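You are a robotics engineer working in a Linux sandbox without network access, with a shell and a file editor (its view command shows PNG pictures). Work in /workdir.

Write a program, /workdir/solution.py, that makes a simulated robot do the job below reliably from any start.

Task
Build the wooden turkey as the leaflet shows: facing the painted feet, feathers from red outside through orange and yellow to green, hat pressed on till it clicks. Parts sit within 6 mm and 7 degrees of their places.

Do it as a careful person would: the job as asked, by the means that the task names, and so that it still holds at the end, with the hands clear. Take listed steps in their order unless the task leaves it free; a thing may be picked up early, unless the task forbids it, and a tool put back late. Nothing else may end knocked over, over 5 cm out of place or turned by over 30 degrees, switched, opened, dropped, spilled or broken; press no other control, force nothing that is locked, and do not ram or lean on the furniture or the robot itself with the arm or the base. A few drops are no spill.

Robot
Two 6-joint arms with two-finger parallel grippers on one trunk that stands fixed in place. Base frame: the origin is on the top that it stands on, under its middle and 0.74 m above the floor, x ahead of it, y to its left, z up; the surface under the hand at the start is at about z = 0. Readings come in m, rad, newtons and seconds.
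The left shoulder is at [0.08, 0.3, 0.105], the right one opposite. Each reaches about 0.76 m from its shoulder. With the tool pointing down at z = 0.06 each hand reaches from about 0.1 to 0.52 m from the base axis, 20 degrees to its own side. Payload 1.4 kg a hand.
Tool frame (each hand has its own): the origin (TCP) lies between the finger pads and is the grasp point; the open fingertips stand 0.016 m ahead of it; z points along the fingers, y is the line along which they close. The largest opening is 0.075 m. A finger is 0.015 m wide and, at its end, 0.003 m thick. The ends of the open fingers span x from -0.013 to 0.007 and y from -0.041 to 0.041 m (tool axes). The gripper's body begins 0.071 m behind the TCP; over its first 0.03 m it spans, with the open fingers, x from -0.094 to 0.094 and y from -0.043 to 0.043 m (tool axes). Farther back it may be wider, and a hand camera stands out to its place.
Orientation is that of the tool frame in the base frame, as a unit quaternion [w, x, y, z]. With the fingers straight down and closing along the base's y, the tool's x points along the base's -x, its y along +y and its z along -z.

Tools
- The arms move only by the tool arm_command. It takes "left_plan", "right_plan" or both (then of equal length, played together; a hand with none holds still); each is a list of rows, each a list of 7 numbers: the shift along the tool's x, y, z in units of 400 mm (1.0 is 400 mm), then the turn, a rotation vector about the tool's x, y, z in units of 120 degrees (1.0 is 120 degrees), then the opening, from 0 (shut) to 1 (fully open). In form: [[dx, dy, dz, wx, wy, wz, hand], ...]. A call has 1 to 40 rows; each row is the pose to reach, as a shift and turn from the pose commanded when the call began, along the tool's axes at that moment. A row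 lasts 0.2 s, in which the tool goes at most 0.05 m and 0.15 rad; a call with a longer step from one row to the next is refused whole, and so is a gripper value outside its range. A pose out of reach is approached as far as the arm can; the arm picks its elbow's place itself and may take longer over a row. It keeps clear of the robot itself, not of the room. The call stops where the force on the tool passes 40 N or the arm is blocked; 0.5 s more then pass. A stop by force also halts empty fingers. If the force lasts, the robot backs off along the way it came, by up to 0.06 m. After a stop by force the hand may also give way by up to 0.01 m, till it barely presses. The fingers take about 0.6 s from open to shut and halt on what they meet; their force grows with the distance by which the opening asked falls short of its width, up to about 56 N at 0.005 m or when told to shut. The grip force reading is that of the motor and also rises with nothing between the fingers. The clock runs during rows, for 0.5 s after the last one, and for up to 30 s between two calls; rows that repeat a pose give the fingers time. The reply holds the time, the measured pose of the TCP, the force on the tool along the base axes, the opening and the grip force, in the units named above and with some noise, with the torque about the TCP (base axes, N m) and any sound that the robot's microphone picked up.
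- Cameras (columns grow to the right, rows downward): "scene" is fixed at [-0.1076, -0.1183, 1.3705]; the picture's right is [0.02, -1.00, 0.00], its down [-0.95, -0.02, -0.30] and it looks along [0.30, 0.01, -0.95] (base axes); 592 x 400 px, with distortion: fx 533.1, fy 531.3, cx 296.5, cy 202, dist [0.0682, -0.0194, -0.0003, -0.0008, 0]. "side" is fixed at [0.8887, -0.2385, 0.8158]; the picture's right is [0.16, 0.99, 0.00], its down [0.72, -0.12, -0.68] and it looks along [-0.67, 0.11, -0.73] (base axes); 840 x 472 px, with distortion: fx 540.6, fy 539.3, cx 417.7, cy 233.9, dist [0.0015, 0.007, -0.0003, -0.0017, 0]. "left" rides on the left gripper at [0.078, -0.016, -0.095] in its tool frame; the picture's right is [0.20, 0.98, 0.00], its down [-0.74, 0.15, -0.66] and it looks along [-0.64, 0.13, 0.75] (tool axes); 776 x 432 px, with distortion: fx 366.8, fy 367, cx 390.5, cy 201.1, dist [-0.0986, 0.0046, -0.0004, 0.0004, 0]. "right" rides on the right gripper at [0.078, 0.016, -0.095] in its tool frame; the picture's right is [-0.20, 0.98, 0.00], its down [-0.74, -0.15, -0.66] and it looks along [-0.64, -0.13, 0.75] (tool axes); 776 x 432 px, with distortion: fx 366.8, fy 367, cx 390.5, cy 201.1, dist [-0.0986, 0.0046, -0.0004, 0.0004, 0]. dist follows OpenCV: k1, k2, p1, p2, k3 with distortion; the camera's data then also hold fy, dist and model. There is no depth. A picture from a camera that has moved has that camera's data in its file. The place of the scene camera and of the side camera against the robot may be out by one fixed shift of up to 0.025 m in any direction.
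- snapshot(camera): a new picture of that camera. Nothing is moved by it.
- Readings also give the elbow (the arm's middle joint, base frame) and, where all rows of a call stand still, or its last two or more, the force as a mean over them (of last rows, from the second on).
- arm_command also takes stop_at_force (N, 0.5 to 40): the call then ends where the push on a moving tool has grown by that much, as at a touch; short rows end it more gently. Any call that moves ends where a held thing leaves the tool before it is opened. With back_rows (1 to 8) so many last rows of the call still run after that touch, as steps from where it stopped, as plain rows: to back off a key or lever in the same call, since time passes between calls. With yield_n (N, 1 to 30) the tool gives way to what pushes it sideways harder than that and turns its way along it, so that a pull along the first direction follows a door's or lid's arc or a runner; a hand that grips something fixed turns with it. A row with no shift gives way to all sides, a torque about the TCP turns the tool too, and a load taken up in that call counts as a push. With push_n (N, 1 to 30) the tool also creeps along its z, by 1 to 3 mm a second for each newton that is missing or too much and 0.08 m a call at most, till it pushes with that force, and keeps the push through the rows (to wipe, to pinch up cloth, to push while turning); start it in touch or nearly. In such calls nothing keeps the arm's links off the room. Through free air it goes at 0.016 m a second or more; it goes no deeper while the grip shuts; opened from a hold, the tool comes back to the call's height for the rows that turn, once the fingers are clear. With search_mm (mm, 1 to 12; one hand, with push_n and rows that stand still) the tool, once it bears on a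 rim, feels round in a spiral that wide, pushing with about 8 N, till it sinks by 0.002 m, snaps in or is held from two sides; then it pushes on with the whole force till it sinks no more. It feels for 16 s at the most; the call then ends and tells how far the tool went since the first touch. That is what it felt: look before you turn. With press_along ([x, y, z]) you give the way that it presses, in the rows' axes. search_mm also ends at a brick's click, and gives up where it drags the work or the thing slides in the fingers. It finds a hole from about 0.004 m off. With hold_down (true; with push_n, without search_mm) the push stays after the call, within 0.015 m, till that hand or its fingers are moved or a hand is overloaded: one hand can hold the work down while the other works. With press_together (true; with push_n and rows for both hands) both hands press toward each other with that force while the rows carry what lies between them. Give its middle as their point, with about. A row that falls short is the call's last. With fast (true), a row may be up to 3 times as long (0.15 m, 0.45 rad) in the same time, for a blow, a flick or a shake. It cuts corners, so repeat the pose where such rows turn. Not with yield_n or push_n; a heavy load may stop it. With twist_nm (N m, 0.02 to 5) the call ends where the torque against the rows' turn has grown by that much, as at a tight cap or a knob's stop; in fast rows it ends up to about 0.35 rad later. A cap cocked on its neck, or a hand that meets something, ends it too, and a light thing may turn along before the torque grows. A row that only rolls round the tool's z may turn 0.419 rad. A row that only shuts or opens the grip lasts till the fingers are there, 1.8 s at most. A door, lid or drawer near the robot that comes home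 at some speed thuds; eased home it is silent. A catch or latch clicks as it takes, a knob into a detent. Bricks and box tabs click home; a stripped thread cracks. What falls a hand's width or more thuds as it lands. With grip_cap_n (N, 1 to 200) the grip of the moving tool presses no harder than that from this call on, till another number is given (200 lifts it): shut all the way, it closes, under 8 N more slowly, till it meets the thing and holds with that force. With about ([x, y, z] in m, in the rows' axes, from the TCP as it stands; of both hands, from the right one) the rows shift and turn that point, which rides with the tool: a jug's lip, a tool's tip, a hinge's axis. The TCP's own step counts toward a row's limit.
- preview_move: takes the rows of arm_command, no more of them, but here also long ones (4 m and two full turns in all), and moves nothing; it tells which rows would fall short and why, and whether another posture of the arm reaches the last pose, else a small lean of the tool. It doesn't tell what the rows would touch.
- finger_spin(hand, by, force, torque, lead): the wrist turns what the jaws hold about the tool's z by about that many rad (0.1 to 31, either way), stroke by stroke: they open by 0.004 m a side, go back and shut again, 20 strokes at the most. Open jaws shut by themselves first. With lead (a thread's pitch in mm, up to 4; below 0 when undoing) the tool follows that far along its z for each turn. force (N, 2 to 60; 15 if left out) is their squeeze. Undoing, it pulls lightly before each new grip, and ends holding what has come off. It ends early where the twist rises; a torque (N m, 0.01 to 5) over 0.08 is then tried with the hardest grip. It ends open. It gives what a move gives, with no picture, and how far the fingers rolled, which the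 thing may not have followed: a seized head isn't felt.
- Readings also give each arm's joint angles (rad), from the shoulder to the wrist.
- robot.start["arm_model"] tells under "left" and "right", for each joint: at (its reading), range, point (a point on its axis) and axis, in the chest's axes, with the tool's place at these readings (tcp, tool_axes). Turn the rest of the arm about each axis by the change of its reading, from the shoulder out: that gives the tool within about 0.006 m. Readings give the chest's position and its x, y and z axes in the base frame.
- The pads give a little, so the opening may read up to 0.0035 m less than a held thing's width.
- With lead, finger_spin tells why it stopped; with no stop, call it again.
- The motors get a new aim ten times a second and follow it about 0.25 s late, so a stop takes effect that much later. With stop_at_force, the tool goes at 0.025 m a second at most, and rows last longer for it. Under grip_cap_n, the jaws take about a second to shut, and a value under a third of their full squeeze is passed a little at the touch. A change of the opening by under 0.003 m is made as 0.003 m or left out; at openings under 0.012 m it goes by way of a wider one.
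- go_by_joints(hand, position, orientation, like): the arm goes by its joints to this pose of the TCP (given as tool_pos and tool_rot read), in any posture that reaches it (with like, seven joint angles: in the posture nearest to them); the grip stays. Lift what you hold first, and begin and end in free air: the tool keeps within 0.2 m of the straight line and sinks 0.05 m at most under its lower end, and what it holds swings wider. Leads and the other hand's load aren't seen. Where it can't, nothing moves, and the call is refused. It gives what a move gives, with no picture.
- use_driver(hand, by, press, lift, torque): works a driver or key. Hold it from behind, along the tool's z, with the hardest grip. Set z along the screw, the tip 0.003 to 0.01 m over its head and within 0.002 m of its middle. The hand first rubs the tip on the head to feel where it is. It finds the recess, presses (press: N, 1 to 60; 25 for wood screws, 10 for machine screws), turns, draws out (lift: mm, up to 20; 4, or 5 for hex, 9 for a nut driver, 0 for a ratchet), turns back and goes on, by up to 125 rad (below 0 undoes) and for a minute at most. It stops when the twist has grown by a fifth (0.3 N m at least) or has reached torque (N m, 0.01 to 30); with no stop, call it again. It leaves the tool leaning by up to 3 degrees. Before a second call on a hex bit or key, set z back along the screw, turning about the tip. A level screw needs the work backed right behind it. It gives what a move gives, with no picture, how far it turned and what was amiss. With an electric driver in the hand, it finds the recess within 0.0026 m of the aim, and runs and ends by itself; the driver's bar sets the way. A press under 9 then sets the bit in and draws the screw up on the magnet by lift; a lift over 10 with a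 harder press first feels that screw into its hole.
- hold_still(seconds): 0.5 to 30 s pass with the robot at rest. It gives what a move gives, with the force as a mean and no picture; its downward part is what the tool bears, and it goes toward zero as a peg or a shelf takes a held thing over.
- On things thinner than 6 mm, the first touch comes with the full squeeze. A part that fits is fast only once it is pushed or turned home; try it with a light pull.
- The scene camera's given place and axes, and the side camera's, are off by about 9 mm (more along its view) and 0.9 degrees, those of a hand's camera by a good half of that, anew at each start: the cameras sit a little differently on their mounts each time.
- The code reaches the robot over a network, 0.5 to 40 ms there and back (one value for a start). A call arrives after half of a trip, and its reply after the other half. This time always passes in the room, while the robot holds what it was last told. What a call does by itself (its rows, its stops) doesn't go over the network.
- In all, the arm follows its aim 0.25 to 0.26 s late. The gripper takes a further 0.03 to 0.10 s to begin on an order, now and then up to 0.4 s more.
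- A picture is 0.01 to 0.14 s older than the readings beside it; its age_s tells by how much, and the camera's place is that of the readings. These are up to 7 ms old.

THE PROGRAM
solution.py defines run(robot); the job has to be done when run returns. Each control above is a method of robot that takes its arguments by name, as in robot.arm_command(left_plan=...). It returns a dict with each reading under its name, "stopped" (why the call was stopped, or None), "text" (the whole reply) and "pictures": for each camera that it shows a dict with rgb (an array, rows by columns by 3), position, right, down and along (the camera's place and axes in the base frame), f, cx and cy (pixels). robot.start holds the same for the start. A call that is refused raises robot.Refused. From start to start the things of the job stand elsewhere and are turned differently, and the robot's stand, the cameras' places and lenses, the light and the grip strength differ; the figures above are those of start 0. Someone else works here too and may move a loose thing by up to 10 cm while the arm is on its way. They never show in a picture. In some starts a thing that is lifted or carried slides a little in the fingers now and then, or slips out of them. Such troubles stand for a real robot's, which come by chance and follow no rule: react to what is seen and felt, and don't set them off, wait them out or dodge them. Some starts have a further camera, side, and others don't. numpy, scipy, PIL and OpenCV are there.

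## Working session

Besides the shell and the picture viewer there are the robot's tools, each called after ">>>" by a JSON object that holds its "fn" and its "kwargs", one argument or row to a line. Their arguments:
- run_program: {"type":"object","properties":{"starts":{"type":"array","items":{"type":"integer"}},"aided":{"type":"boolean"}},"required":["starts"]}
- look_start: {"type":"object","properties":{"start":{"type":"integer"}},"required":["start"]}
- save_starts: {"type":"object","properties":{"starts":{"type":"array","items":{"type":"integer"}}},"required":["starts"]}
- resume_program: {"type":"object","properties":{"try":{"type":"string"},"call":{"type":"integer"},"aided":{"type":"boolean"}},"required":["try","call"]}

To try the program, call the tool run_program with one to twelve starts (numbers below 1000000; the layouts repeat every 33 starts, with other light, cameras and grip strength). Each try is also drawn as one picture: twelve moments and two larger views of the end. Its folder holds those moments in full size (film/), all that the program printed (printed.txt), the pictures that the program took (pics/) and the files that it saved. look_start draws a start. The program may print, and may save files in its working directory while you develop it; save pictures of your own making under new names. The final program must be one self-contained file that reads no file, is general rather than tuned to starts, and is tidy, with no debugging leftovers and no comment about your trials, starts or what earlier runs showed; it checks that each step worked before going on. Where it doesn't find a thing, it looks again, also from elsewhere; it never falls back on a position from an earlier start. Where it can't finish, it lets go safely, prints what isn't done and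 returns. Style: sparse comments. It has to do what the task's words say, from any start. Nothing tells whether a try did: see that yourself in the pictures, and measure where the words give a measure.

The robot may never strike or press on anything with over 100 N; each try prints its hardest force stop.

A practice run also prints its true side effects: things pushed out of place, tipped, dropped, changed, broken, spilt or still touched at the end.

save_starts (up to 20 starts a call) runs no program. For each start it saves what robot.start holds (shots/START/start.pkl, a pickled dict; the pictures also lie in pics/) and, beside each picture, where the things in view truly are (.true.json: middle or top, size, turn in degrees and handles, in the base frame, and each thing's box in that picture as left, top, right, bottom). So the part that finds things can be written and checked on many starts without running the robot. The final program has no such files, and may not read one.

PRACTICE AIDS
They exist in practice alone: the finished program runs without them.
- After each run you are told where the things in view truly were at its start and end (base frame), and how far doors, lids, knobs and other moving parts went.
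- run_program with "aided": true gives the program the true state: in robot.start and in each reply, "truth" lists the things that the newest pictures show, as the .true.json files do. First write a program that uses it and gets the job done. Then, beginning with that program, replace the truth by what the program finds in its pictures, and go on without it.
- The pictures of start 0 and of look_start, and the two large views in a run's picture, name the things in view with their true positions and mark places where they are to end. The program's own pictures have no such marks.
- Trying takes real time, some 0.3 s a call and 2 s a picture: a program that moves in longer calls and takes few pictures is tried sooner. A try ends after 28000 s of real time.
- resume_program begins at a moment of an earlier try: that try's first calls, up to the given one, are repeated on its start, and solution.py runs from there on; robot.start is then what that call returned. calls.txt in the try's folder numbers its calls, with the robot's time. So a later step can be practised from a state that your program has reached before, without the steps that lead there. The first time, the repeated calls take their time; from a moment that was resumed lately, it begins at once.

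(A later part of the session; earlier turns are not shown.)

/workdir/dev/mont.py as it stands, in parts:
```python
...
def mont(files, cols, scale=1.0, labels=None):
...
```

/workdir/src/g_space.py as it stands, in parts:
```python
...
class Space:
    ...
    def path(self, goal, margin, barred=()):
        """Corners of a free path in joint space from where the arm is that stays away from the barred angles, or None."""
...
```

```bash
cd /workdir; W=210 dev/L 028_start1 | grep -v fingers | grep -n "" | grep -v ":  look" | grep -v "  tip call" | head -150
```

```text
1:028_start1
2: > overview call 6 
9:survey done; missing []
10:=== step 0 tail call 22 t=35.5 real 32
11: > confirm call 22 []
12: > confirm call 22 []
13: > confirm call 22 []
14: > pick call 22 tail [ 529.6 -431.2   68.8] right at [ 3.5  0.  41.1] z[-5.  0. -9.] w24 open54 cost1.1 
18: > seat call 43 tail right at [ 3.5  0.1 38.1] z[-5.  0. -9.] w24 open54 cost2.0
29: > let_go call 59 
31:=== step 1 body call 64 t=94.1 real 93
32: > confirm call 64 []
33: > confirm call 64 []
34: > confirm call 64 []
35: > pick call 64 body [ 196.9 -427.4   53. ] right at [ 0.  0. 68.] z[  0.   0. -10.] w36 open66 cost0.3 
36:    face FLIPPED
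40: > seat call 79 body right at [-0.1  0.1 69. ] z[  0.  -0. -10.] w36 open52 cost0.8
50: > let_go call 95 
52:=== step 2 wing call 100 t=134.8 real 143
53: > confirm call 100 []
54: > confirm call 100 []
55: > confirm call 100 []
56: > pick call 100 wing [ 378.8 -527.8   32.3] right at [33.  0. 17.] z[ 5.  0. -9.] w6 open36 cost2.3 
60: > seat call 117 wing right at [32.4  0.  17.1] z[ 5.  0. -9.] w6 open36 cost2.6
71: > let_go call 133 
73:=== step 3 wing call 138 t=173.8 real 189
74: > confirm call 138 []
75: > confirm call 138 []
76: > confirm call 138 []
77: > pick call 138 wing [ 382.6 -418.5   32.2] right at [ 4.  0. 21.] z[  0.   0. -10.] w6 open36 cost0.2 
81: > hand_over call 151 wing to left at [48.  0. 14.] z[ 3.  0. 10.] w6 open26 cost0.0 site [246.9  34.9 373.1]
87: > hand_over call 176 wing to right at [18.  0. 20.] z[10.  0. -3.] w6 open26 cost0.0 site [393.6  -7.3 405.6]
93: > seat call 197 wing right at [17.8 -0.2 19.9] z[10.  0. -3.] w6 open36 cost1.4
112:!!! MISHAP call 221 the wing or its place has shifted
113: > recover call 221 [('body', 1, True)]
115: > overview call 224 
118: > confirm call 228 []
119:=== step 3 wing call 228 t=276.8 real 322
120: > seat call 228 wing right at [17.5 -0.2 19.5] z[10.  0. -2.] w6 open36 cost1.3
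138: > helper_view call 253 
166: > let_go call 295 
168:=== step 4 head call 300 t=360.2 real 429
169: > confirm call 300 []
170: > confirm call 300 []
171: > confirm call 300 []
172: > pick call 300 head [ 218.5 -636.3    8.6] right at [ 0.  10.6  7.9] z[ 0. -9.  5.] w20 open50 cost1.2 
176: > hand_over call 317 head to left at [-5.5 -8.6 58.6] z[ 5.  7. -5.] w42 open62 cost0.0 site [434.2 -50.2 263. ]
182: > seat call 342 head left at [-4.8 -7.8 57.9] z[ 5.  7. -5.] w42 open72 cost1.3
201: > let_go call 365 
203:=== step 5 hat call 370 t=437.2 real 512
204: > confirm call 370 []
205: > confirm call 370 []
206: > confirm call 370 []
207: > pick call 370 hat [ 172.1 -239.2   14.5] right at [ 0.  0. 21.] z[-6.  0. -8.] w28 open57 cost0.9 
211: > seat call 387 hat right at [ 0.8 -0.1 20.2] z[-6.  0. -8.] w28 open57 cost1.6
228: > press call 408 6 F [0.3, -1.2, 2.9]
229: > press call 410 9 F [-0.4, -0.4, 4.4]
230:  REPLY 412 None | heard: snap
233: > let_go call 414 
235:=== step 6 red call 419 t=483.8 real 570
236: > confirm call 419 []
237: > confirm call 419 []
238: > confirm call 419 []
239: > pick call 419 red [253.   72.5  76.1] left at [ 0.  0. 98.] z[  3.   0. -10.] w6 open36 cost0.2 [1095.5   57.1    0.4    0.7]
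243: > hand_over call 436 red to right at [ 0.  0. 42.] z[-10.   0.  -0.] w6 open26 cost0.0 site [418.7 -22.9 296.2]
249: > hand_over call 459 red to left at [ 0.  0. 82.] z[  0.   0. -10.] w6 open26 cost0.0 site [ 447.3 -105.5  346.7]
250:!!! MISHAP call 461 no free way for the left arm
251: > recover call 461 []
253:=== step 6 red call 462 t=531.9 real 642
254: > hand_over call 462 red to left at [ 0.  0. 82.] z[  0.   0. -10.] w6 open26 cost0.0 site [ 380.5 -121.   399.1]
255:!!! MISHAP call 464 no free way for the left arm
256: > recover call 464 []
258:=== step 6 red call 465 t=541.3 real 657
259: > hand_over call 465 red to left at [ 0.  0. 82.] z[  0.   0. -10.] w6 open26 cost0.0 site [377.9 -10.9 313.8]
260:!!! MISHAP call 467 no free way for the left arm
261: > recover call 467 []
263:=== step 6 red call 468 t=549.2 real 672
264: > hand_over call 468 red to left at [ 0.  0. 82.] z[  0.   0. -10.] w6 open26 cost0.0 site [381.3 -73.1 357.3]
270: > seat call 489 red left at [ 0.5 -0.  82. ] z[  0.   0. -10.] w6 open36 cost0.1
291: > helper_view call 520 
308: > let_go call 545 
310:=== step 7 red call 550 t=668.0 real 816
311: > confirm call 550 []
312: > confirm call 550 []
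313: > confirm call 550 []
314: > pick call 550 red [346.5  66.7  75.9] right at [ 0.  0. 89.] z[ 0. -7. -7.] w33 open49 cost0.7 [2356.    38.9    2.5    0.4]
318: > seat call 567 red right at [ 0.   3.1 88.4] z[-0. -7. -7.] w33 open63 cost0.6
321: > helper_view call 570 
336: > let_go call 591 
338:=== step 8 orange call 596 t=721.3 real 874
339: > confirm call 596 []
340: > confirm call 596 []
341: > confirm call 596 []
342: > pick call 596 orange [266.6  18.9  76.1] left at [ 0.  0. 82.] z[  3.   0. -10.] w6 open36 cost0.1 [  22.1 2834.5    2.5    2.1]
346: > seat call 613 orange left at [ 1.7  0.  81.3] z[  3.   0. -10.] w6 open36 cost0.1
357: > helper_view call 630 
368: > let_go call 647 
370:=== step 9 orange call 652 t=795.5 real 976
371: > confirm call 652 []
372: > confirm call 652 []
373: > confirm call 652 []
374: > pick call 652 orange [323.  171.8  76.1] right at [ 0.   5.2 97. ] z[ 0. -9. -5.] w33 open49 cost1.4 [   3.7 1364.2    2.3    0.5]
378: > seat call 669 orange right at [ 0.   5.1 98.3] z[-0. -9. -5.] w33 open41 cost1.4
381: > helper_view call 672 
396: > let_go call 693 
398:=== step 10 yellow call 698 t=852.9 real 1048
399: > confirm call 698 []
400: > confirm call 698 []
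401: > confirm call 698 []
402: > pick call 698 yellow [344.  107.4  81.5] left at [ 0.  0. 98.] z[ 7.  0. -7.] w6 open36 cost0.2 [   0.3    1.9 2661.6   17.6]
406: > seat call 713 yellow left at [ 1.2 -0.1 97.7] z[ 7.  0. -7.] w6 open36 cost0.4
409: > helper_view call 716 
419:!!! MISHAP call 736 the yellow or its place has shifted
420: > recover call 736 [('tail', 1, True), ('body', 1, True), ('wing', 1, True), ('wing', 1, True), ('head', 2, True), ('hat', 2, True), ('green', 1, True), ('red', 1, True), ('orange', 2, True), ('yellow', 2, Tru
422: > overview call 739 
423:  REPLY 741 None | heard: thud
426: > confirm call 745 ['stand']
428:  FOUND body in right at [ 475.7 -313.2   17.9] z [ 0.5 -0.9 -0. ] in None was None
432:=== step 0 tail call 757 t=955.8 real 1266
433: > set_down call 757 
435:  FOUND yellow in left at [371.6 339.    2.9] z [ 0.5 -0.9  0. ] in None was None
436: > hunt call 770 ['quiver', 'tail', 'wing', 'wing', 'green', 'yellow']
437: > overview call 770 
439:  FOUND wing in scene at [ 587.5 -171.2    3. ] z [-0.6  0.8 -0. ] in None was None
440:  FOUND green in scene at [423.7 -27.4   3. ] z [0.6 0.8 0. ] in None was None
441:  FOUND yellow in scene at [ 593.7 -100.1    3. ] z [ 0.7  0.7 -0. ] in None was None
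443:  FOUND quiver in side at [412.  -85.8  11. ] z [-0.  0.  1.] in None was None
444:  FOUND wing in side at [ 461.7 -236.4    3. ] z [ 0.7  0.8 -0. ] in None was None
445:  FOUND green in side at [346.5 -51.2  75.3] z [0.  0.2 1. ] in quiver was [424.2 -27.2   3. ]
446:  FOUND yellow in side at [ 495.5 -122.9   75.1] z [0.1 0.2 1. ] in quiver was [ 594.3 -100.     2.9]
454:  FOUND quiver in left at [ 498.6 -109.2   11. ] z [-0. -0.  1.] in None was None
459:  FOUND tail in left at [ 580.9 -249.6   12. ] z [-0.6  0.8  0. ] in None was None
460: > confirm call 813 []
461: > confirm call 813 []
462: > confirm call 813 []
463:!!! MISHAP call 813 the stand is not found
464: > recover call 813 [('stand', 2, False), ('quiver', 2, False), ('body', 2, False), ('wing', 2, False), ('wing', 2, False), ('head', 2, True), ('hat', 3, True), ('orange', 3, True), ('red', 1, True), ('orange',
465: > overview call 813 
467:  FOUND quiver in scene at [472.3 -79.5  11. ] z [-0. -0.  1.] in None was None
468:  FOUND body in scene at [ 469.9 -302.3   17.9] z [ 1.  -0.3 -0. ] in None was None
469:  FOUND red in scene at [570.3 -67.5   2.9] z [0.7 0.7 0. ] in None was [ 469.4 -257.7   12.3]
471:  FOUND wing in side at [ 462.5 -237.2    3. ] z [0.6 0.8 0. ] in None was None
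472:  FOUND quiver in side at [411.9 -86.   11. ] z [-0.  0.  1.] in None was [472.3 -79.7  11. ]
473: > confirm call 817 ['tail', 'body', 'hat']
475:=== step 0 tail call 820 t=1053.4 real 1369
476: > hunt call 820 ['stand', 'tail', 'body', 'wing', 'orange', 'red', 'orange', 'yellow']
477: > overview call 820 
479:  FOUND body in scene at [ 469.9 -305.1   17.9] z [0.4 0.9 0. ] in None was None
480:  FOUND wing in scene at [ 516.4 -229.7    3. ] z [0.6 0.8 0. ] in None was None
481:  FOUND orange in scene at [ 575.9 -219.1    2.9] z [ 0.7 -0.7  0. ] in None was None
```

```bash
cd /workdir; W=260 dev/L 028_start1 | grep -v fingers | sed -n '374,424p'; ls runs/028_start1/v06[5-9]* runs/028_start1/v07[0-3]* | xargs -n1 basename | tr '\n' ' '; cat dev/mont.py
```

```text
 > pick call 652 orange [323.  171.8  76.1] right at [ 0.   5.2 97. ] z[ 0. -9. -5.] w33 open49 cost1.4 [   3.7 1364.2    2.3    0.5]
  look 659 right  [9 seen]
  look 662 right  [7 seen]
  look 669 right green-(21/15,94,s7,x2)(12/12,51,s40,x10)(12/11,181,s124,x16) orange-(3/1,63,s1,x0)(3/3,47,s2,x0) red?(0/0,12,s3,x0) orange+(98/86,193,s3,x2) yellow+(21/19,213,s2,x7)(20/19,213,s4,x2)(97/97,223,s28,x26) [2 seen]
 > seat call 669 orange right at [ 0.   5.1 98.3] z[-0. -9. -5.] w33 open41 cost1.4
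  look 672 right orange+(98/88,201,s1,x3) [2 seen]
    tip call 672 [ 3.2  1.2 17.7] rot [ 1.1 -1.4 -0.1] sd [0.4 1.  0.4] F [2.4, -0.3, 0.5]
 > helper_view call 672 
    tip call 676 [-1.5  0.6  4. ] rot [ 0.1  0.1 -0.1] sd [0.8 1.1 0.7] F [2.4, -1.2, 0.8]
  look 677 right orange+(98/85,192,s1,x1) [2 seen]
  look 678 left orange+(84/84,181,s1,x10) [13 seen]
    tip call 678 [-1.5  3.9  4.9] rot [ 1.2 -0.1 -0.1] sd [0.3 0.2 0.3] F [2.4, -1.2, 0.8]
    tip call 680 [-1.7  0.4  3.7] rot [ 0.1  0.  -0.2] sd [0.6 0.5 0.6] F [2.2, -1.0, 1.1]
    tip call 682 [-0.9 -0.   1.8] rot [-0.1  0.2 -0.3] sd [0.6 0.5 0.6] F [1.5, -1.5, 1.2]
  look 683 right orange+(99/86,191,s1,x1) [2 seen]
  look 684 left orange+(90/88,184,s1,x1) [13 seen]
    tip call 684 [0.5 0.1 2.4] rot [ 0.1  0.1 -0.6] sd [0.3 0.2 0.3] F [1.5, -1.5, 1.2]
    tip call 686 [ 0.7 -0.6 -5.7] rot [-0.3  0.1 -0.2] sd [0.5 0.5 0.6] F [2.0, -1.6, 0.1]
    tip call 688 [  1.   -0.1 -10.7] rot [-0.4  0.  -0.2] sd [0.7 0.6 0.7] F [2.2, -1.7, 1.3]
  look 692 right orange+(98/82,192,s1,x0) [2 seen]
  look 693 left orange+(91/89,136,s1,x5) [13 seen]
    tip call 693 [  0.3   0.5 -19.7] rot [ 0.2 -0.1  0.1] sd [0.3 0.2 0.2] F [0.3, 0.2, 0.9]
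 > let_go call 693 
  look 698 right  [3 seen]
=== step 10 yellow call 698 t=852.9 real 1048
 > confirm call 698 []
 > confirm call 698 []
 > confirm call 698 []
 > pick call 698 yellow [344.  107.4  81.5] left at [ 0.  0. 98.] z[ 7.  0. -7.] w6 open36 cost0.2 [   0.3    1.9 2661.6   17.6]
  look 703 left tail+(59/54,76,s0,x1)(99/94,68,s0,x1)(99/96,68,s2,x0) yellow+(51/43,163,s2,x1)(90/87,162,s1,x28)(92/89,164,s6,x3) yellow+(39/23,193,s3,x18)(16/12,191,s2,x4)(88/87,153,s10,x9) [13 seen]
  look 706 left  [14 seen]
  look 713 left quiver+(51/51,96,s0,x7)(45/45,99,s0,x6)(73/73,112,s7,x1) green-(2/2,103,s2,x0)(2/2,102,s2,x0)(13/13,108,s41,x6) yellow-(6/3,105,s1,x0)(7/4,105,s0,x0) yellow+(88/76,132,s1,x2) [8 seen]
 > seat call 713 yellow left at [ 1.2 -0.1 97.7] z[ 7.  0. -7.] w6 open36 cost0.4
  look 716 left yellow+(77/58,131,s1,x5)(77/58,131,s1,x5)(90/71,129,s3,x2) [1 seen]
    tip call 716 [24.1 -3.1 74.7] rot [ 1.4 -2.7 -1.1] sd [4.1 1.6 1.4] F [-4.6, 6.5, 6.7]
 > helper_view call 716 
    tip call 722 [29.9 -6.8 27.2] rot [ 0.9 -5.3 -2.1] sd [4.1 1.6 1.4] F [0.6, -3.7, 4.6]
    tip call 724 [29.1 -7.4 23.9] rot [ 1.1 -4.9 -2.6] sd [4.1 1.6 1.4] F [0.1, -4.6, 4.9]
    tip call 726 [26.5 -7.3 22.4] rot [ 1.  -4.6 -2.4] sd [4.1 1.6 1.4] F [-1.0, -2.4, 5.9]
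    tip call 728 [24.  -3.3 21.2] rot [ 0.9 -4.4 -1.7] sd [4.1 1.6 1.4] F [-1.3, -2.0, 7.1]
    tip call 730 [21.9  0.2 20. ] rot [ 1.2 -4.  -1.1] sd [4.1 1.6 1.4] F [-0.7, -1.5, 6.7]
    tip call 732 [20.4  4.6 17.9] rot [ 2. -4. -1.] sd [4.1 1.6 1.4] F [-0.1, -1.7, 7.7]
    tip call 734 [ 1.5 -0.2  1.9] rot [-1.  -0.6  0.1] sd [4.1 1.6 1.4] F [-1.7, 1.2, 4.0]
  look 735 left head-(8/8,37,s3,x1)(4/4,49,s6,x1)(14/8,34,s24,x5) hat-(2/0,148,s3,x0)(2/0,148,s5,x0)(6/3,144,s16,x1) red?(0/0,16,s2,x0)(0/0,16,s4,x0)(17/8,45,s23,x13) orange-(26/5,109,s7,x2)(27/5,112,s11,x1)(25/10,96,s70,x0) orange-(28/9,67,s3,x6)(36/10,61,s4,
  look 736 right stand?(0/0,14,s2,x0)(0/0,13,s4,x0)(0/0,14,s12,x0) tail-(22/9,48,s2,x3)(21/12,44,s3,x1)(19/13,33,s8,x18) body-(8/6,127,s2,x0)(17/13,125,s3,x3)(15/12,131,s12,x2) wing-(8/8,168,s2,x5)(9/9,167,s3,x2)(12/12,189,s13,x1) wing-(1/0,204,s2,x0)(1/0,205,
!!! MISHAP call 736 the yellow or its place has shifted
 > recover call 736 [('tail', 1, True), ('body', 1, True), ('wing', 1, True), ('wing', 1, True), ('head', 2, True), ('hat', 2, True), ('green', 1, True), ('red', 1, True), ('orange', 2, True), ('yellow', 2, True), ('red', 1, True), ('orange', 2, True)]
  look 739 left head?(21/8,15,s3,x0)(21/13,14,s6,x0)(35/12,13,s24,x1) hat-(9/4,160,s3,x0)(9/3,160,s5,x0)(13/11,145,s16,x2) orange-(14/3,85,s7,x6)(31/5,99,s11,x16)(53/2,93,s76,x3) orange-(0/0,51,s3,x0)(0/0,51,s5,x0)(4/0,56,s20,x0) yellow+(96/89,84,s1,x1) [1 see
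 > overview call 739 
  REPLY 741 None | heard: thud
  look 744 scene stand?(57/52,56,s0,x0)(57/50,56,s0,x0)(61/54,56,s2,x0) quiver-(0/0,88,s0,x0)(0/0,88,s0,x0)(5/3,86,s2,x8) tail-(21/16,57,s0,x0)(21/16,57,s0,x0)(12/12,53,s2,x2) body-(14/9,43,s0,x0)(14/7,43,s0,x0)(42/28,36,s2,x10) wing?(57/57,21,s0,x0)(43/43,21,
v0652_left.jpg v0659_right.jpg v0662_right.jpg v0669_right.jpg v0672_right.jpg v0677_right.jpg v0678_left.jpg v0683_right.jpg v0684_left.jpg v0692_right.jpg v0693_left.jpg v0698_right.jpg v0703_left.jpg v0706_left.jpg v0713_left.jpg v0716_left.jpg v0735_left.jpg v0736_right.jpg v0739_left.jpg import cv2, numpy as np, sys, glob
def mont(files, cols, scale=1.0, labels=None):
    ims=[cv2.imread(f) if isinstance(f,str) else f for f in files]
    ims=[cv2.resize(i,None,fx=scale,fy=scale,interpolation=cv2.INTER_CUBIC if scale>1 else cv2.INTER_AREA) for i in ims]
    h=max(i.shape[0] for i in ims); w=max(i.shape[1] for i in ims)
    rows=(len(ims)+cols-1)//cols
    out=np.zeros((rows*h,cols*w,3),np.uint8)
    for k,i in enumerate(ims):
        r,c=divmod(k,cols); out[r*h:r*h+i.shape[0],c*w:c*w+i.shape[1]]=i
        if labels: cv2.putText(out,str(labels[k]),(c*w+4,r*h+18),0,0.6,(0,255,255),2)
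    return out
```

```bash
cd /workdir; cat > dev/M <<'E'
#!/usr/bin/env python3
"""M run cols scale call call ... -> /tmp/m.jpg (overlays; suffix r = raw picture)"""
import sys,glob; sys.path.insert(0,'/workdir/dev')
from mont import *
run,cols,scale,*calls=sys.argv[1:]
d=glob.glob(f'/workdir/runs/{run}*')[0]
fs=[glob.glob(f'{d}/v{int(c):04d}_*.jpg')[0] for c in calls]
cv2.imwrite('/tmp/m.jpg',mont(fs,int(cols),float(scale),calls),[1,88])
E
chmod +x dev/M; dev/M 028_start1 2 0.66 659 662 669 703 706 713
```

```text
(no output)
```

View /tmp/m.jpg

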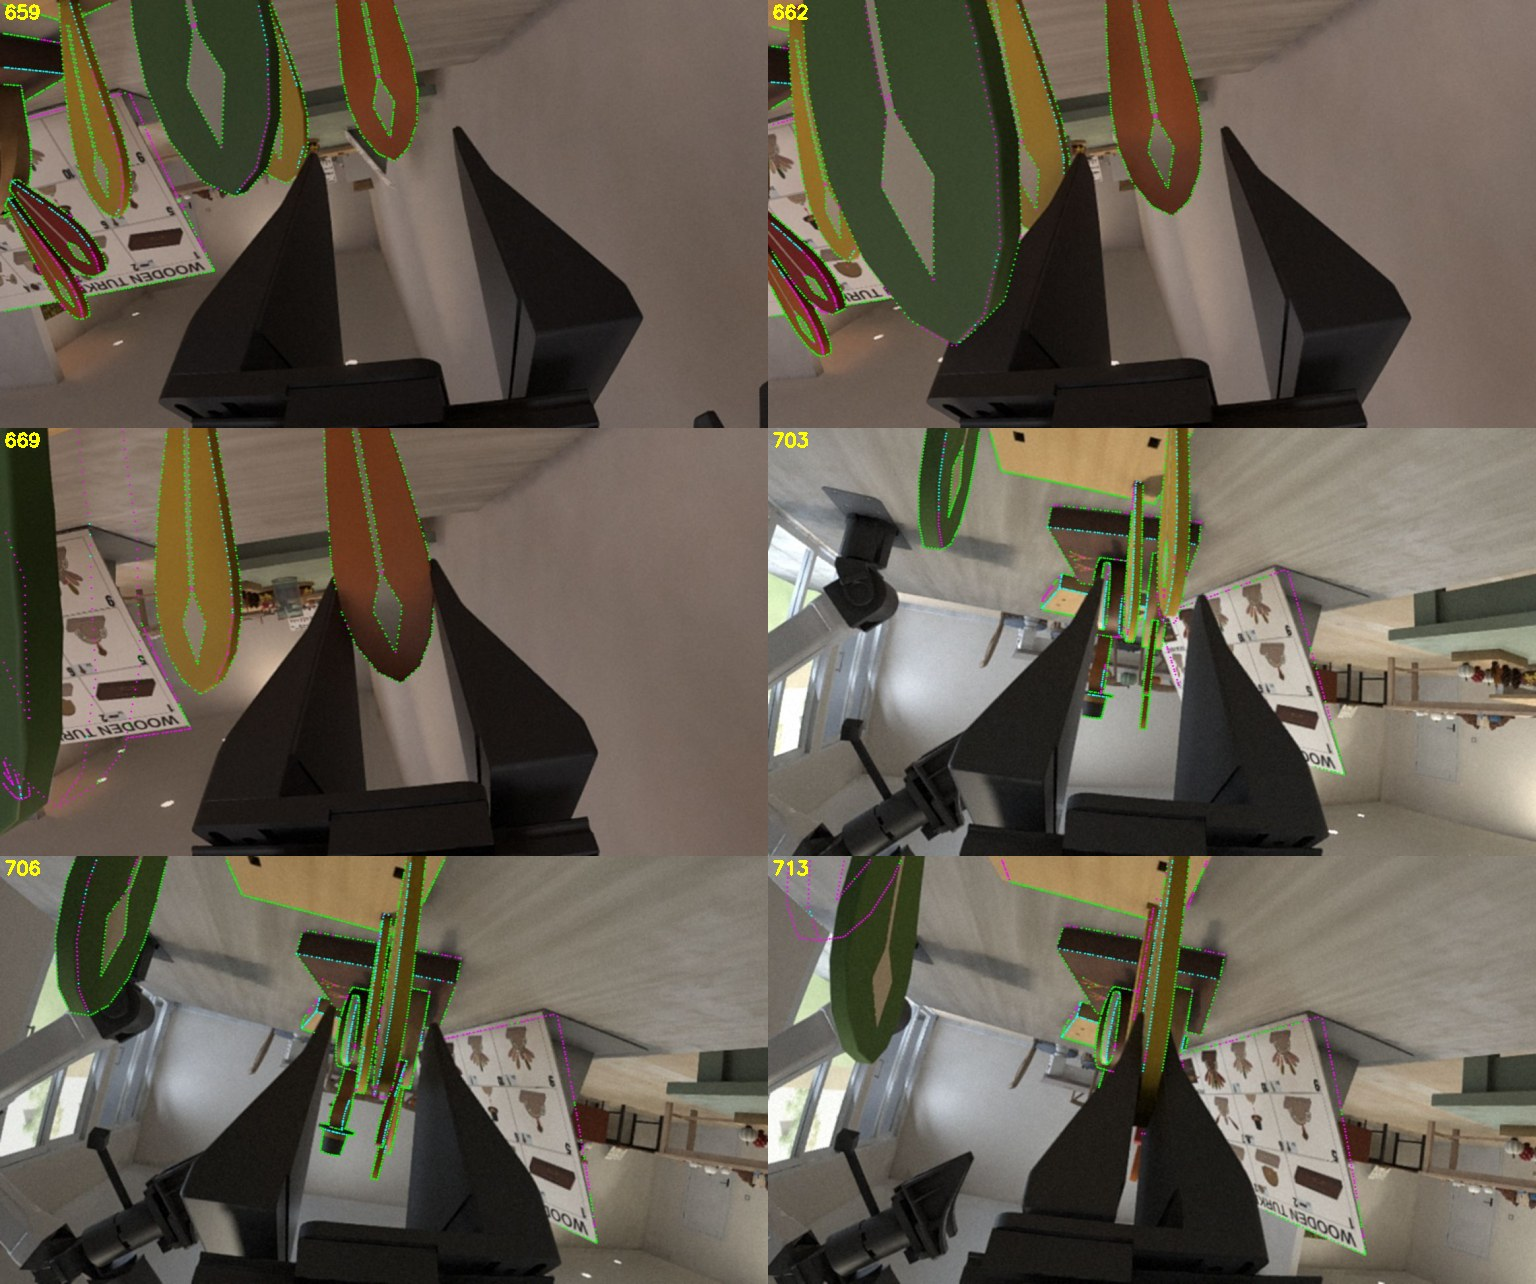

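```bash
cd /workdir; cat src/h_plan.py
```

```text
from g_space import *

# ---------------------------------------------------------------- choosing grasps

STANDOFF = 0.055
HOVER = 0.014
HANDOVER_COST = 1.6
HANDOVER_GAPE = 0.02
HAT_FORCES = range(6, 37, 3)
SQUARE = [(np.eye(4), 0)]
ASKEW = SQUARE + [(pose(-0.003 * Z, rot(axis * rad(a * way))), a / 10) for axis, a in ((X, 7), (X, 14), (Z, 18)) for way in (1, -1)]


def squeeze_cost(room, clear):
    """Cost of little room to the joints' ends and little clearance; infinite where there is too little."""
    cost = (np.maximum(0.3 - room, 0) / 0.2) ** 2 + (np.maximum(0.008 - clear, 0) / 0.005) ** 2
    return np.where((room > 0.03) & (clear > 0.0012), cost, np.inf)


class Hold:
    """One way for a hand to hold a part at a site: the tool stands at site @ turn @ grasp, and comes and goes by back."""

    def __init__(self, hand, grasp, turn, cost, opening=OPENING, back=None):
        self.hand, self.grasp, self.turn, self.cost, self.opening, self.back = hand, grasp, turn, cost, opening, back

    def tool(self, site):
        return site @ self.turn @ self.grasp.pose

    def key(self):
        return self.hand, self.grasp


class Site:
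    """A pose where a part stands or is to stand, and the straight way out of it."""

    def __init__(self, thing, T, socket, seating=False):
        self.thing, self.pose, self.socket, self.seating = thing, T, socket, seating
        self.axis = T[:3, 2] if socket else Z
        self.rise = max(thing.kind.tenon, thing.kind.depth) + HOVER if socket else 0.012
        self.force = 24 if seating and thing.name == "hat" else 0


def site_of(thing):
    return Site(thing, thing.pose(), thing.parent is not None)


def holds(world, site, hand, grasps, grace=0.0, skews=SQUARE):
    """The ways in which the hand can reach a site with these grasps, take or leave the part and go, cheapest first."""
    thing, arm = site.thing, world.arms[hand]
    space = Space(world, hand, alone=True, ignore=[thing])
    options = [Hold(hand, g, t @ g.pose @ skew_ @ inv(g.pose), g.cost + cost) for g in grasps for t in thing.kind.turns for skew_, cost in skews]
    tools = np.array([h.tool(site.pose) for h in options])
    stages = [arm.solve(shifted(tools, site.axis * site.rise * s)) for s in (0, 0.5, 1)]
    room = np.min([r for _, r in stages], 0) + 20 * grace
    if site.force:
        pressed = stages[0][0] + joint_loads(arm.frames(stages[0][0]), site.pose[:3, 3], -site.force * site.axis) / STIFFNESS
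        room = np.minimum(room, np.minimum(pressed - Q_LOW, Q_HIGH - pressed).min(1) + 0.1)
    slant = (1 + tools[:, :3, 2] @ site.axis) * (0.9 if site.seating else 0.3)
    out = []
    for width in {g.width for g in grasps}:
        k = np.flatnonzero((room > 0.03) & [h.grasp.width == width for h in options])
        clear = np.full(len(k), 0.012)
        for Q, _ in stages:
            if len(k):
                clear = np.minimum(clear, space.of_arm(Q[k], width, 0.012) + grace)
                k, clear = k[clear > 0.0012], clear[clear > 0.0012]
        best = np.full(len(k), np.inf)
        for gape in (0.03, 0.016, 0.008) + ((0.004,) if site.seating else ()):
            opening = min(width + gape, OPENING)
            for way, length in ((0, STANDOFF), (1, STANDOFF), (0, 0.6 * STANDOFF), (6, STANDOFF), (1, 0.6 * STANDOFF)):
                j = np.flatnonzero(best > squeeze_cost(room[k], clear) + 1.0)
                if not len(j):
                    continue
                T = tools[k[j]]
                back = unit(-T[:, :3, 2] + way * 1.5 * site.axis) * length
                solved = [arm.solve(shifted(T, back * s)) for s in (0, 0.3, 0.6, 1)]
                free = space.of_arm(np.concatenate([q for q, _ in solved]), opening, 0.012, [(thing.shape, site.pose, -0.002)])
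                free = free.reshape(4, -1).min(0) + grace
                costs = squeeze_cost(np.minimum(room[k[j]], solved[-1][1] + 0.06 + 20 * grace), np.minimum(clear[j], free))
                costs += 0.1 * min(way, 2) + 10 * (STANDOFF - length) + 8 * (0.03 - gape)
                for i, cost, b in zip(j, costs, back):
                    if cost < best[i]:
                        best[i], options[k[i]].opening, options[k[i]].back = cost, opening, b
        for i, cost in zip(k, best):
            options[i].cost += cost + slant[i]
            out += [options[i]] * bool(np.isfinite(cost))
    return sorted(out, key=lambda h: h.cost)


class Meeting:
    """A pose of the part at which one hand passes it to the other."""

    def __init__(self, site, giver, taker):
        self.site, self.giver, self.taker = site, giver, taker


def coming(hand, T, width):
    """The open gripper's shapes on its way to the poses T."""
    backed = np.concatenate([T @ pose(-Z * d) for d in (0, 0.02, 0.04)])
    return slackened(hand_shapes(hand, backed, min(width + HANDOVER_GAPE, OPENING)))


def apart(hold, others):
    """Clearance between a gripper and others of one width on the same part, whichever of the two comes or goes."""
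    hand, width = others[0].hand, others[0].grasp.width
    T = inv(np.array([h.tool(np.eye(4)) for h in others])) @ hold.tool(np.eye(4))
    out = clearance(coming(hand, inv(T), width), slackened(hand_shapes(hold.hand, np.eye(4), hold.grasp.width)), 0.012).reshape(3, -1).min(0)
    k = np.flatnonzero(out > 0.003)
    if len(k):
        leaving = clearance(coming(hold.hand, T[k], hold.grasp.width), slackened(hand_shapes(hand, np.eye(4), width)), 0.012)
        out[k] = np.minimum(out[k], leaving.reshape(3, -1).min(0))
    return out


def meeting(world, thing, giver, taker):
    """A pose of the part that both hands reach well, or None."""
    count, rng = 3000, world.rng
    sites = np.tile(np.eye(4), (count, 1, 1))
    sites[:, :3, :3] = Rotation.random(count, rng).as_matrix()
    sites[:, :3, 3] = rng.uniform([0.2, -0.14, 0.2], [0.46, 0.14, 0.42], (count, 3))
    k, room, angles = np.arange(count), np.full(count, 0.45), {}
    for hold in (giver, taker):
        for back in (0, STANDOFF):
            q, r = world.arms[hold.hand].solve(hold.tool(sites[k]) @ pose(-Z * back))
            angles[hold.hand, back] = np.zeros((count, 6))
            angles[hold.hand, back][k], room[k] = q, np.minimum(room[k], r)
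            k = k[room[k] > 0.1]
    k = k[np.argsort(-room[k] + 0.3 * sites[k, 2, 3])[:14]]
    if not len(k):
        return None
    clear = np.full(len(k), 0.025)
    for hold, other in ((giver, taker), (taker, giver)):
        space = Space(world, hold.hand, alone=True, ignore=[thing])
        standing = slackened(space.other.shapes(angles[other.hand, 0][k]))
        for back in (0, STANDOFF):
            Q = angles[hold.hand, back][k]
            clear = np.minimum(clear, space.of_arm(Q, hold.grasp.width + HANDOVER_GAPE, 0.025))
            clear = np.minimum(clear, clearance(slackened(space.arm.shapes(Q))[8:], standing, 0.025))
        clear = np.minimum(clear, clearance([(thing.shape, sites[k], 0)], space.obstacles() + standing[8:], 0.025))
    best = np.argmax(np.minimum(clear, 0.02) * 20 + room[k] - 9 * (clear < 0.01))
    return Meeting(sites[k[best]], giver, taker) if clear[best] >= 0.01 else None


def partners(thing, hold, grasps):
    """Holds of the other hand to or from which the part can be passed, turned against this one, each at that cost."""
    hold, turns = Hold(hold.hand, hold.grasp, np.eye(4), 0), thing.kind.turns[::max(1, len(thing.kind.turns) // 4)]
    options = [Hold(other_hand(hold.hand), g, t, g.cost + HANDOVER_COST) for g in grasps for t in turns
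               if (t @ g.pose)[:3, 2] @ hold.grasp.pose[:3, 2] < 0.5]
    for width in {h.grasp.width for h in options}:
        group = [h for h in options if h.grasp.width == width]
        for partner, clear in zip(group, apart(hold, group)):
            partner.cost += float(squeeze_cost(1, clear - 0.002))
    return [h for h in options if np.isfinite(h.cost)]


class Route:
    """How a part gets from a first hold, through any meetings of the hands, to the hold that sets it in."""

    def __init__(self, cost, thing, first, meetings, last):
        self.cost, self.thing, self.first, self.meetings, self.last = cost, thing, first, meetings, last


def route(world, starts, ends):
    """The cheapest route found from any of the starts (pairs of part and hold) to any of the ends, or None."""
    firsts = {}
    for thing, hold in sorted(starts, key=lambda s: s[1].cost):
        firsts.setdefault(hold.key(), (thing, hold))
    if not firsts:
        return None
    sample, heap, settled, order = starts[0][0], [], set(), itertools.count()
    grasps = {hand: list(dict.fromkeys(sample.kind.grasps + [g for h, g in firsts if h == hand])) for hand in HANDS}
    ranked, seconds = [hold for _, hold in firsts.values()], {}
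    for hold in ranked[:4] + ranked[4::len(ranked) // 8 + 1]:
        for partner in partners(sample, hold, grasps[other_hand(hold.hand)]):
            seconds.setdefault(partner.key(), hold.cost + partner.cost - partner.grasp.cost)
    hands = {hand for hand, _ in firsts}

    def push(cost, hold, taker, meetings, last):
        """Queue a hold with the cost from it to the end, by that and a guess at the cost of getting to it."""
        first, entry = firsts.get(hold.key()), (cost, hold, taker, meetings, last)
        if first:
            heapq.heappush(heap, (cost + first[1].cost - hold.grasp.cost, next(order), first, entry))
        guess = seconds.get(hold.key(), ranked[0].cost + HANDOVER_COST * (2.6 if hold.hand in hands else 3.3))
        heapq.heappush(heap, (cost + guess, next(order), None, entry))

    for end in ends:
        push(end.cost, end, None, [], end)
    effort = 0
    while heap and effort < 300:
        total, _, first, (cost, hold, taker, meetings, last) = heapq.heappop(heap)
        if hold.key() in settled and not first:
            continue
        effort += 1
        if taker:
            taker = Hold(taker.hand, taker.grasp, inv(hold.turn), 0, min(taker.grasp.width + HANDOVER_GAPE, OPENING))
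            meetings = [meeting(world, sample, Hold(hold.hand, hold.grasp, np.eye(4), 0), taker)] + meetings
        if None in meetings:
            continue
        if first:
            return Route(total, *first, meetings, last)
        settled.add(hold.key())
        for giver in partners(sample, hold, grasps[other_hand(hold.hand)]):
            push(cost + giver.cost, giver, hold, meetings, last)
    return None


class Step:
    """One step of the leaflet: a kind of part goes into a socket of another."""

    def __init__(self, world, name, owner, mouth):
        self.world, self.name, self.kind, self.owner = world, name, KINDS[name], owner
        self.socket, self.failures = self.kind.home(mouth), 0

    def pose(self):
        return self.owner.pose() @ self.socket

    def part(self):
        """The part that sits in this place, if any."""
        for thing in self.world.named(self.name):
            if thing.known() and thing.parent is self.owner:
                shift = np.linalg.norm(thing.middle() - apply(self.pose(), thing.shape.middle))
                if shift < 0.0055 and min(gap(thing.local @ t, self.socket)[1] for t in self.kind.turns) < rad(6.5 if self.name != "hat" else 10):
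                    return thing
        return None

    def ends(self, thing, hand, grasps, grace=0.0):
        return holds(self.world, Site(thing, self.pose(), True, True), hand, grasps, grace)

    def route_from_rest(self, parts):
        """The best route for one of these parts from where it is; fingers may come askew to a loose one if need be."""
        ends = [h for hand in HANDS for h in self.ends(parts[0], hand, self.kind.grasps)]
        best = None
        for grace, skews in ((0, SQUARE), (0, ASKEW), (0.002, ASKEW)):
            if best is None or best.first.cost > 2.5 and not grace:
                starts = [(t, h) for t in parts for hand in HANDS
                          for h in holds(self.world, site_of(t), hand, self.kind.grasps, grace, SQUARE if t.parent else skews)]
                best = route(self.world, starts, ends) or best
        return best

    def route_from_hand(self, arm):
        thing = arm.held
        actual = Grasp(inv(thing.local), arm.grasp.width, arm.grasp.cost)
        start = [(thing, Hold(arm.hand, actual, np.eye(4), actual.cost))]
        direct = self.ends(thing, arm.hand, [actual]) or self.ends(thing, arm.hand, [actual], 0.002)
        return route(self.world, start, direct + [h for hand in HANDS for h in self.ends(thing, hand, self.kind.grasps)])


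def build_steps(world):
    stand, tail, body, head = (world.named(n)[0] for n in ("stand", "tail", "body", "head"))
    steps = [("tail", stand, TAIL_SLOT), ("body", stand, BODY_SLOT)] + [("wing", body, s) for s in WING_SOCKETS]
    steps += [("head", body, NECK_SOCKET), ("hat", head, HAT_SEAT)]
    steps += [(FEATHERS[3 - abs(k)], tail, FAN_SOCKETS[k]) for k in (-3, 3, -2, 2, -1, 1, 0)]
    return [Step(world, *s) for s in steps]
```

```bash
cd /workdir; cat src/e_world.py
```

```text
from d_vision import *

# ---------------------------------------------------------------- what is believed of the world

STATES = 220
FLEX = np.array([0, 2, 2, 8, 8, 8]) / 1000
DRIFT = np.array([2, 1.5, 1.5, 3, 3, 4]) / 1000
BACKLASH = 0.003


class Belief:
    """A Kalman filter over the errors of the arms, the cameras and the things."""

    def __init__(self):
        self.P, self.parts, self.used = np.zeros((STATES, STATES)), [], 0

    def allot(self, owner, cov):
        slot = slice(self.used, self.used + len(cov))
        self.used, self.P[slot, slot] = slot.stop, cov
        self.parts.append(owner)
        return slot

    def relative(self, base, node):
        """The pose of node in base, and the step in its own axes per change of the state."""
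        T = node.pose()
        return inv(base.pose()) @ T, adjoint(inv(T)) @ (node.slope() - base.slope())

    def doubt(self, base, node):
        J = self.relative(base, node)[1]
        return J @ self.P @ J.T

    def update(self, base, node, measured, H, pull=0):
        """Take in that node stands at the measured pose in base, with information H."""
        total = np.zeros(STATES)
        for _ in range(3):
            T, J = self.relative(base, node)
            PJ = self.P @ J.T
            gain = PJ @ np.linalg.inv(np.eye(6) + H @ J @ PJ)
            change = gain @ (H @ (unstep(inv(T) @ measured) + J @ total) + pull) - total
            for part in self.parts:
                part.correct(change[part.slot])
            total += change
            if np.abs(change).max() < 0.004:
                break
        self.P -= gain @ H @ PJ.T
        self.P = (self.P + self.P.T) / 2


class Node:
    """A pose that is known up to a small step, relative to a parent."""

    def __init__(self, belief, parent, local, cov):
        self.belief, self.parent, self.local = belief, parent, local
        self.slot = belief.allot(self, cov)

    def pose(self):
        return self.local if self.parent is None else self.parent.pose() @ self.local

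    def slope(self):
        J = np.zeros((6, STATES)) if self.parent is None else self.parent.slope()
        J[:, self.slot] = adjoint(self.pose())
        return J

    def correct(self, change):
        self.local = self.local @ step(change)

    def loosen(self, cov):
        self.belief.P[self.slot, self.slot] += cov

    def reset(self, parent, local, cov):
        self.parent, self.local = parent, local
        self.belief.P[self.slot] = self.belief.P[:, self.slot] = 0
        self.loosen(cov)

    def rebase(self, parent, relabel=np.eye(4)):
        """Hang the node on another parent where it is, perhaps with its axes turned by a symmetry."""
        T, J = self.belief.relative(parent, self)
        F = np.eye(STATES)
        F[self.slot] = adjoint(inv(relabel)) @ J
        self.belief.P = F @ self.belief.P @ F.T
        self.parent, self.local = parent, T @ relabel


class Arm:
    """An arm's tool frame, from its readings and what is learnt of their errors."""

    def __init__(self, belief, hand):
        self.hand, self.belief = hand, belief
        self.foot = Node(belief, None, pose(FOOT[hand]), spread(12, 0.9))
        self.errors = np.concatenate([np.zeros(6), FLEX, np.zeros(6)])
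        self.slot = belief.allot(self, np.diag(np.concatenate([[0.025] * 3, [0.045] * 3, 0.5 * FLEX, DRIFT]) ** 2))
        self.q, self.slack, self.torques = None, np.zeros(6), np.zeros(6)
        self.width, self.held, self.grasp, self.cached = OPENING, None, None, None

    def base(self):
        return self.foot.local @ pose(-FOOT[self.hand])

    def emptied(self):
        return self.held is not None and self.width < 0.002

    def read(self, tool, q):
        """Take in the readings of the tool's pose and of the joints, which are both rounded."""
        frames = link_frames(self.hand, q)
        weights = 0.0004 / np.array([0.0001] * 3 + [0.001] * 3)
        J = weights[:, None] * adjoint(inv(frames[6])) @ joint_twists(frames)
        q = q + np.linalg.solve(np.eye(6) + J.T @ J, J.T @ (weights * unstep(inv(frames[6]) @ tool)))
        moved = q - (q if self.q is None else self.q)
        self.q, self.cached = q, None
        self.torques = gravity_torques(link_frames(self.hand, q), self.held.kind.mass if self.held else 0)
        self.slack = self.slack_after(moved, self.torques)
        keep = np.exp(-np.abs(moved) / 0.15 - np.abs(moved).max() / 0.5)
        drift, P = np.arange(self.slot.stop - 6, self.slot.stop), self.belief.P
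        self.errors[12:] *= keep
        P[drift] *= keep[:, None]
        P[:, drift] *= keep
        P[drift, drift] += (1 - keep ** 2) * DRIFT ** 2

    def slack_after(self, moved, torques):
        return np.where(np.abs(torques) > 0.05, np.sign(torques) * BACKLASH, np.clip(self.slack - moved, -BACKLASH, BACKLASH))

    def bend(self, torques):
        return self.errors[:6] + self.errors[6:12] * torques + self.errors[12:]

    def angles(self):
        """The joints' true angles."""
        return self.q + self.bend(self.torques) + self.slack

    def frames(self, angles=None):
        if angles is not None:
            return self.base() @ link_frames(self.hand, angles)
        if self.cached is None:
            self.cached = self.frames(self.angles())
        return self.cached

    def pose(self):
        return self.frames()[6]

    def slope(self):
        J, twists = self.foot.slope(), joint_twists(self.frames())
        J[:, self.slot] = np.hstack([twists, twists * self.torques, twists])
        return J

    def correct(self, change):
        self.errors += change
        self.cached = None

    def loosen(self):
        drift = np.arange(self.slot.stop - 6, self.slot.stop)
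        self.belief.P[drift, drift] += (1.5 * DRIFT) ** 2

    def solve(self, T):
        """True joint angles for tool poses, and their room to the ends of both the joints and their readings."""
        q, room = inverse(self.hand, inv(self.base()) @ T)
        reading = q - self.errors[:6]
        return q, np.minimum(room, np.minimum(reading - Q_LOW, Q_HIGH - reading).min(-1))

    def shapes(self, angles=None):
        return arm_shapes(self.hand, self.frames(angles), self.width)


class Thing(Node):
    def __init__(self, belief, name):
        super().__init__(belief, None, np.eye(4), spread(0, 0))
        self.call(name)
        self.found, self.misses = False, 0
        self.forget_looks()

    def call(self, name):
        self.name, self.kind, self.shape = name, KINDS[name], KINDS[name].shape

    def forget_looks(self):
        self.face_votes, self.tints = 0, np.zeros(len(FEATHERS))

    def chain(self):
        """The thing and those that it stands in."""
        return [self] + (self.parent.chain() if isinstance(self.parent, Thing) else [])

    def known(self):
        return all(t.found for t in self.chain())

    def middle(self):
        return apply(self.pose(), self.shape.middle)

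    def level_spread(self, T, mm, degrees, rise=0.3, tilt=None):
        """Covariance of a slide and a turn on a level top, for the thing at T."""
        tilt = (self.kind.wobble if self.kind.grasps else 0.1) if tilt is None else tilt
        A = adjoint(inv(T) @ pose(apply(T, self.shape.middle)))
        return A @ spread(np.array([mm, mm, rise]), np.array([tilt, tilt, degrees])) @ A.T

    def play(self):
        """Covariance of the part's pose in a socket."""
        lean = np.array([1.0, 0.5, 0.4] if self.kind.mass > 0.1 else [2.0, 2.5, 2.5])
        A = adjoint(pose(-Z * self.kind.tenon / 2))
        return A @ spread(0.3, lean) @ A.T

    def leeway(self):
        """How far the thing may have been nudged or have slid unnoticed."""
        if self.parent is None:
            return self.level_spread(self.pose(), 8, 6)
        if isinstance(self.parent, Arm):
            A = adjoint(inv(self.local))
            return A @ spread(np.array([4, 0.3, 4]), np.array([0.7, 8, 0.7])) @ A.T
        return 2 * self.play() + spread(np.array([0, 0, 1.5]), 0)


class World:
    def __init__(self, start):
        self.rng = np.random.default_rng(0)
        self.belief = belief = Belief()
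        self.ground = Node(belief, None, np.eye(4), spread(0, 0))
        self.arms = {hand: Arm(belief, hand) for hand in HANDS}
        self.things = [Thing(belief, name) for name in
                       ("stand", "rack", "quiver", "leaflet", "tail", "body", "wing", "wing", "head", "hat", "green") + FEATHERS[:3] * 2]
        self.cameras, self.balance = {}, {}
        self.take_readings(start)
        for name, picture in start["pictures"].items():
            self.balance[name] = np.array([0.05, 0.05, 4.8, 1]) * 0.1
            view = View(name, picture, self.balance[name])
            if name not in HANDS:
                self.cameras[name] = Node(belief, None, view.given, spread(np.array([12, 12, 16]), 0.9))
                continue
            mount = inv(forward(name, self.arms[name].q)) @ view.given
            self.cameras[name] = Node(belief, self.arms[name], mount, spread(np.array([3.5, 3.5, 5]), 0.4))
            self.see_fingers(view, self.arms[name])

    def named(self, name):
        return [t for t in self.things if t.name == name]

    def take_readings(self, reply):
        for hand, arm in self.arms.items():
            R = Rotation.from_quat(np.roll(reply[hand + "_tool_rot"], -1)).as_matrix()
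            arm.read(pose(reply[hand + "_tool_pos"], R), joints_of(hand, reply[hand + "_joint angles"]))
            arm.width = reply[hand + "_gripper_width"]

    def view_of(self, name, picture):
        return View(name, picture, self.balance[name])

    def known(self):
        return [t for t in self.things if t.known()]

    def scene(self, name, without=None, C=None):
        """All that is known to be there, as shapes with poses in a camera; without a thing, or an arm's fingers."""
        C = inv(self.cameras[name].pose() if C is None else C)
        shapes = [(t.shape, t.pose()) for t in self.known() if t is not without] + [(POLE, np.eye(4))]
        for hand, arm in self.arms.items():
            shapes += [(s, T) for s, T in arm.shapes()[6 * (arm is without):] if hand != name or s is not CAMERA[hand]]
            shapes.append((FOOT_SHAPE, arm.foot.local))
        return [(s, C @ T) for s, T in shapes]

    def see_fingers(self, view, arm):
        """A hand's own fingers tell how its camera sits, the other hand's how the two arms stand to each other."""
        camera = self.cameras[view.name]
        T, J = self.belief.relative(camera, arm)
        fit = Fit(view, both_fingers(round(arm.width, 3)), T, J @ self.belief.P @ J.T, self.scene(view.name, arm), self.rng)
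        if fit.good(0.5) and fit.surprise < 30:
            self.take_in(camera, arm, fit, spread(0.5, 0.2))
        return fit

    def take_in(self, camera, node, fit, floor):
        soften = np.linalg.inv(np.eye(6) + fit.information @ floor)
        self.belief.update(camera, node, fit.pose, soften @ fit.information, soften @ fit.pull)

    def fit(self, view, thing):
        T, J = self.belief.relative(self.cameras[view.name], thing)
        return Fit(view, thing.shape, T, J @ self.belief.P @ J.T + spread(0.15, 0.1), self.scene(view.name, thing), self.rng)

    def accept(self, view, thing, fit):
        self.take_in(self.cameras[view.name], thing, fit, spread(0.12, 0.12))
        thing.misses = 0
        if thing.name == "head":
            self.check_face(view, thing)
        if thing.name in FEATHERS and view.name in HANDS:
            outline = fit.outline
            inner = (outline.pixels(fit.pose) - 2.5 * outline.normal)[outline.hits & ~outline.marks]
            thing.tints += [view.read(view.layer(PAINTS.index(paint)), inner).sum() if len(inner) else 0 for paint in FEATHERS]
        return True

    def check_face(self, view, head):
        """The head's outline is the same from both sides; its pale eyes tell which is the face."""
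        T, scene = inv(self.cameras[view.name].pose()) @ head.pose(), self.scene(view.name)
        for side in SIDES:
            P = apply(T @ face(7.9 * side), np.column_stack([np.vstack([EYE_WHITES, CHEEKS]), np.zeros(len(EYE_WHITES) + len(CHEEKS))]) / 1000)
            facing, px = -side * T[:3, 1] @ unit(P[0]), view.pixel(P)
            shown = view.inside(px) & (cast(P / P[:, 2:], scene)[0] > P[:, 2] - 0.002)
            eyes, cheeks = (w[s] for w, s in zip(*(np.split(a, [len(EYE_WHITES)]) for a in (view.read(view.warmth, px), shown))))
            if facing < 0.35 or P[0, 2] < 0.03 or facing * view.f[0] / P[0, 2] < 600 or len(eyes) < 8 or len(cheeks) < 3:
                continue
            share = eyes.mean() / max(np.median(cheeks), 0.01)
            if np.median(cheeks) > 0.3 and not 0.62 < share < 0.85:
                head.face_votes = min(head.face_votes + (1 if (share < 0.7) == (side < 0) else -1), 4)
        if head.face_votes < 0:
            parent, head.face_votes = head.parent, 1
            head.rebase(parent or self.ground, HALF_TURN)
            head.parent = parent

    def sort_feathers(self):
        """Name the feathers by the colours that they have shown from close by."""
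        feathers = [t for t in self.things if t.name in FEATHERS]
        names = [t.name for t in feathers]
        merit = [[t.tints[FEATHERS.index(n)] / (t.tints.sum() + 20) + 0.1 * (n == t.name) if t.found else 0 for n in names] for t in feathers]
        for i, j in zip(*linear_sum_assignment(merit, maximize=True)):
            feathers[i].call(names[j])

    def track_closely(self, view, thing):
        fit = self.fit(view, thing)
        return fit.good(0.78) and fit.surprise < 16 and self.accept(view, thing, fit)

    def track_widely(self, view, thing, seen):
        """Look for a thing where it should be and around there. True: seen, False: missed, None: cannot tell."""
        fit, saved = self.fit(view, thing), self.belief.P.copy()
        for loose in thing.chain():
            if seen.get(loose):
                break
            loose.loosen(loose.leeway())
        second = self.fit(view, thing)
        better = second.support > fit.support + 0.1 and second.support * second.size > 1.08 * fit.support * fit.size
        if second.good(0.65) and (better or fit.good() and fit.surprise > 25):
            return self.accept(view, thing, second)
        self.belief.P = saved
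        if fit.good():
            return self.accept(view, thing, fit)
        if fit.size > 35 and max(fit.support, second.support - 0.15) < 0.45:
            thing.misses += 1
            return False
        return None

    def observe(self, view, only=None):
        """Track the things in view, those first that show most."""
        if view.name in HANDS and gap(*(arm.pose() for arm in self.arms.values()))[0] < 0.25:
            self.see_fingers(view, self.arms[other_hand(view.name)])
        C = inv(self.cameras[view.name].pose())
        sizes = {t: Outline(view, t.shape, C @ t.pose(), self.scene(view.name, t)).weight.sum()
                 for t in self.known() if (t.name != "leaflet" if only is None else t in only)}
        things = sorted((t for t in sizes if sizes[t] >= 10), key=lambda t: -sizes[t])
        seen = {t: self.track_closely(view, t) for t in things}
        standing = [t for t in things if not isinstance(t.parent, Arm)]
        if view.name in HANDS and standing and not any(seen[t] for t in standing):
            self.arms[view.name].loosen()
        for thing in things:
            seen[thing] = seen[thing] or self.track_widely(view, thing, seen)
        return {t: seen.get(t) for t in self.things}
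```

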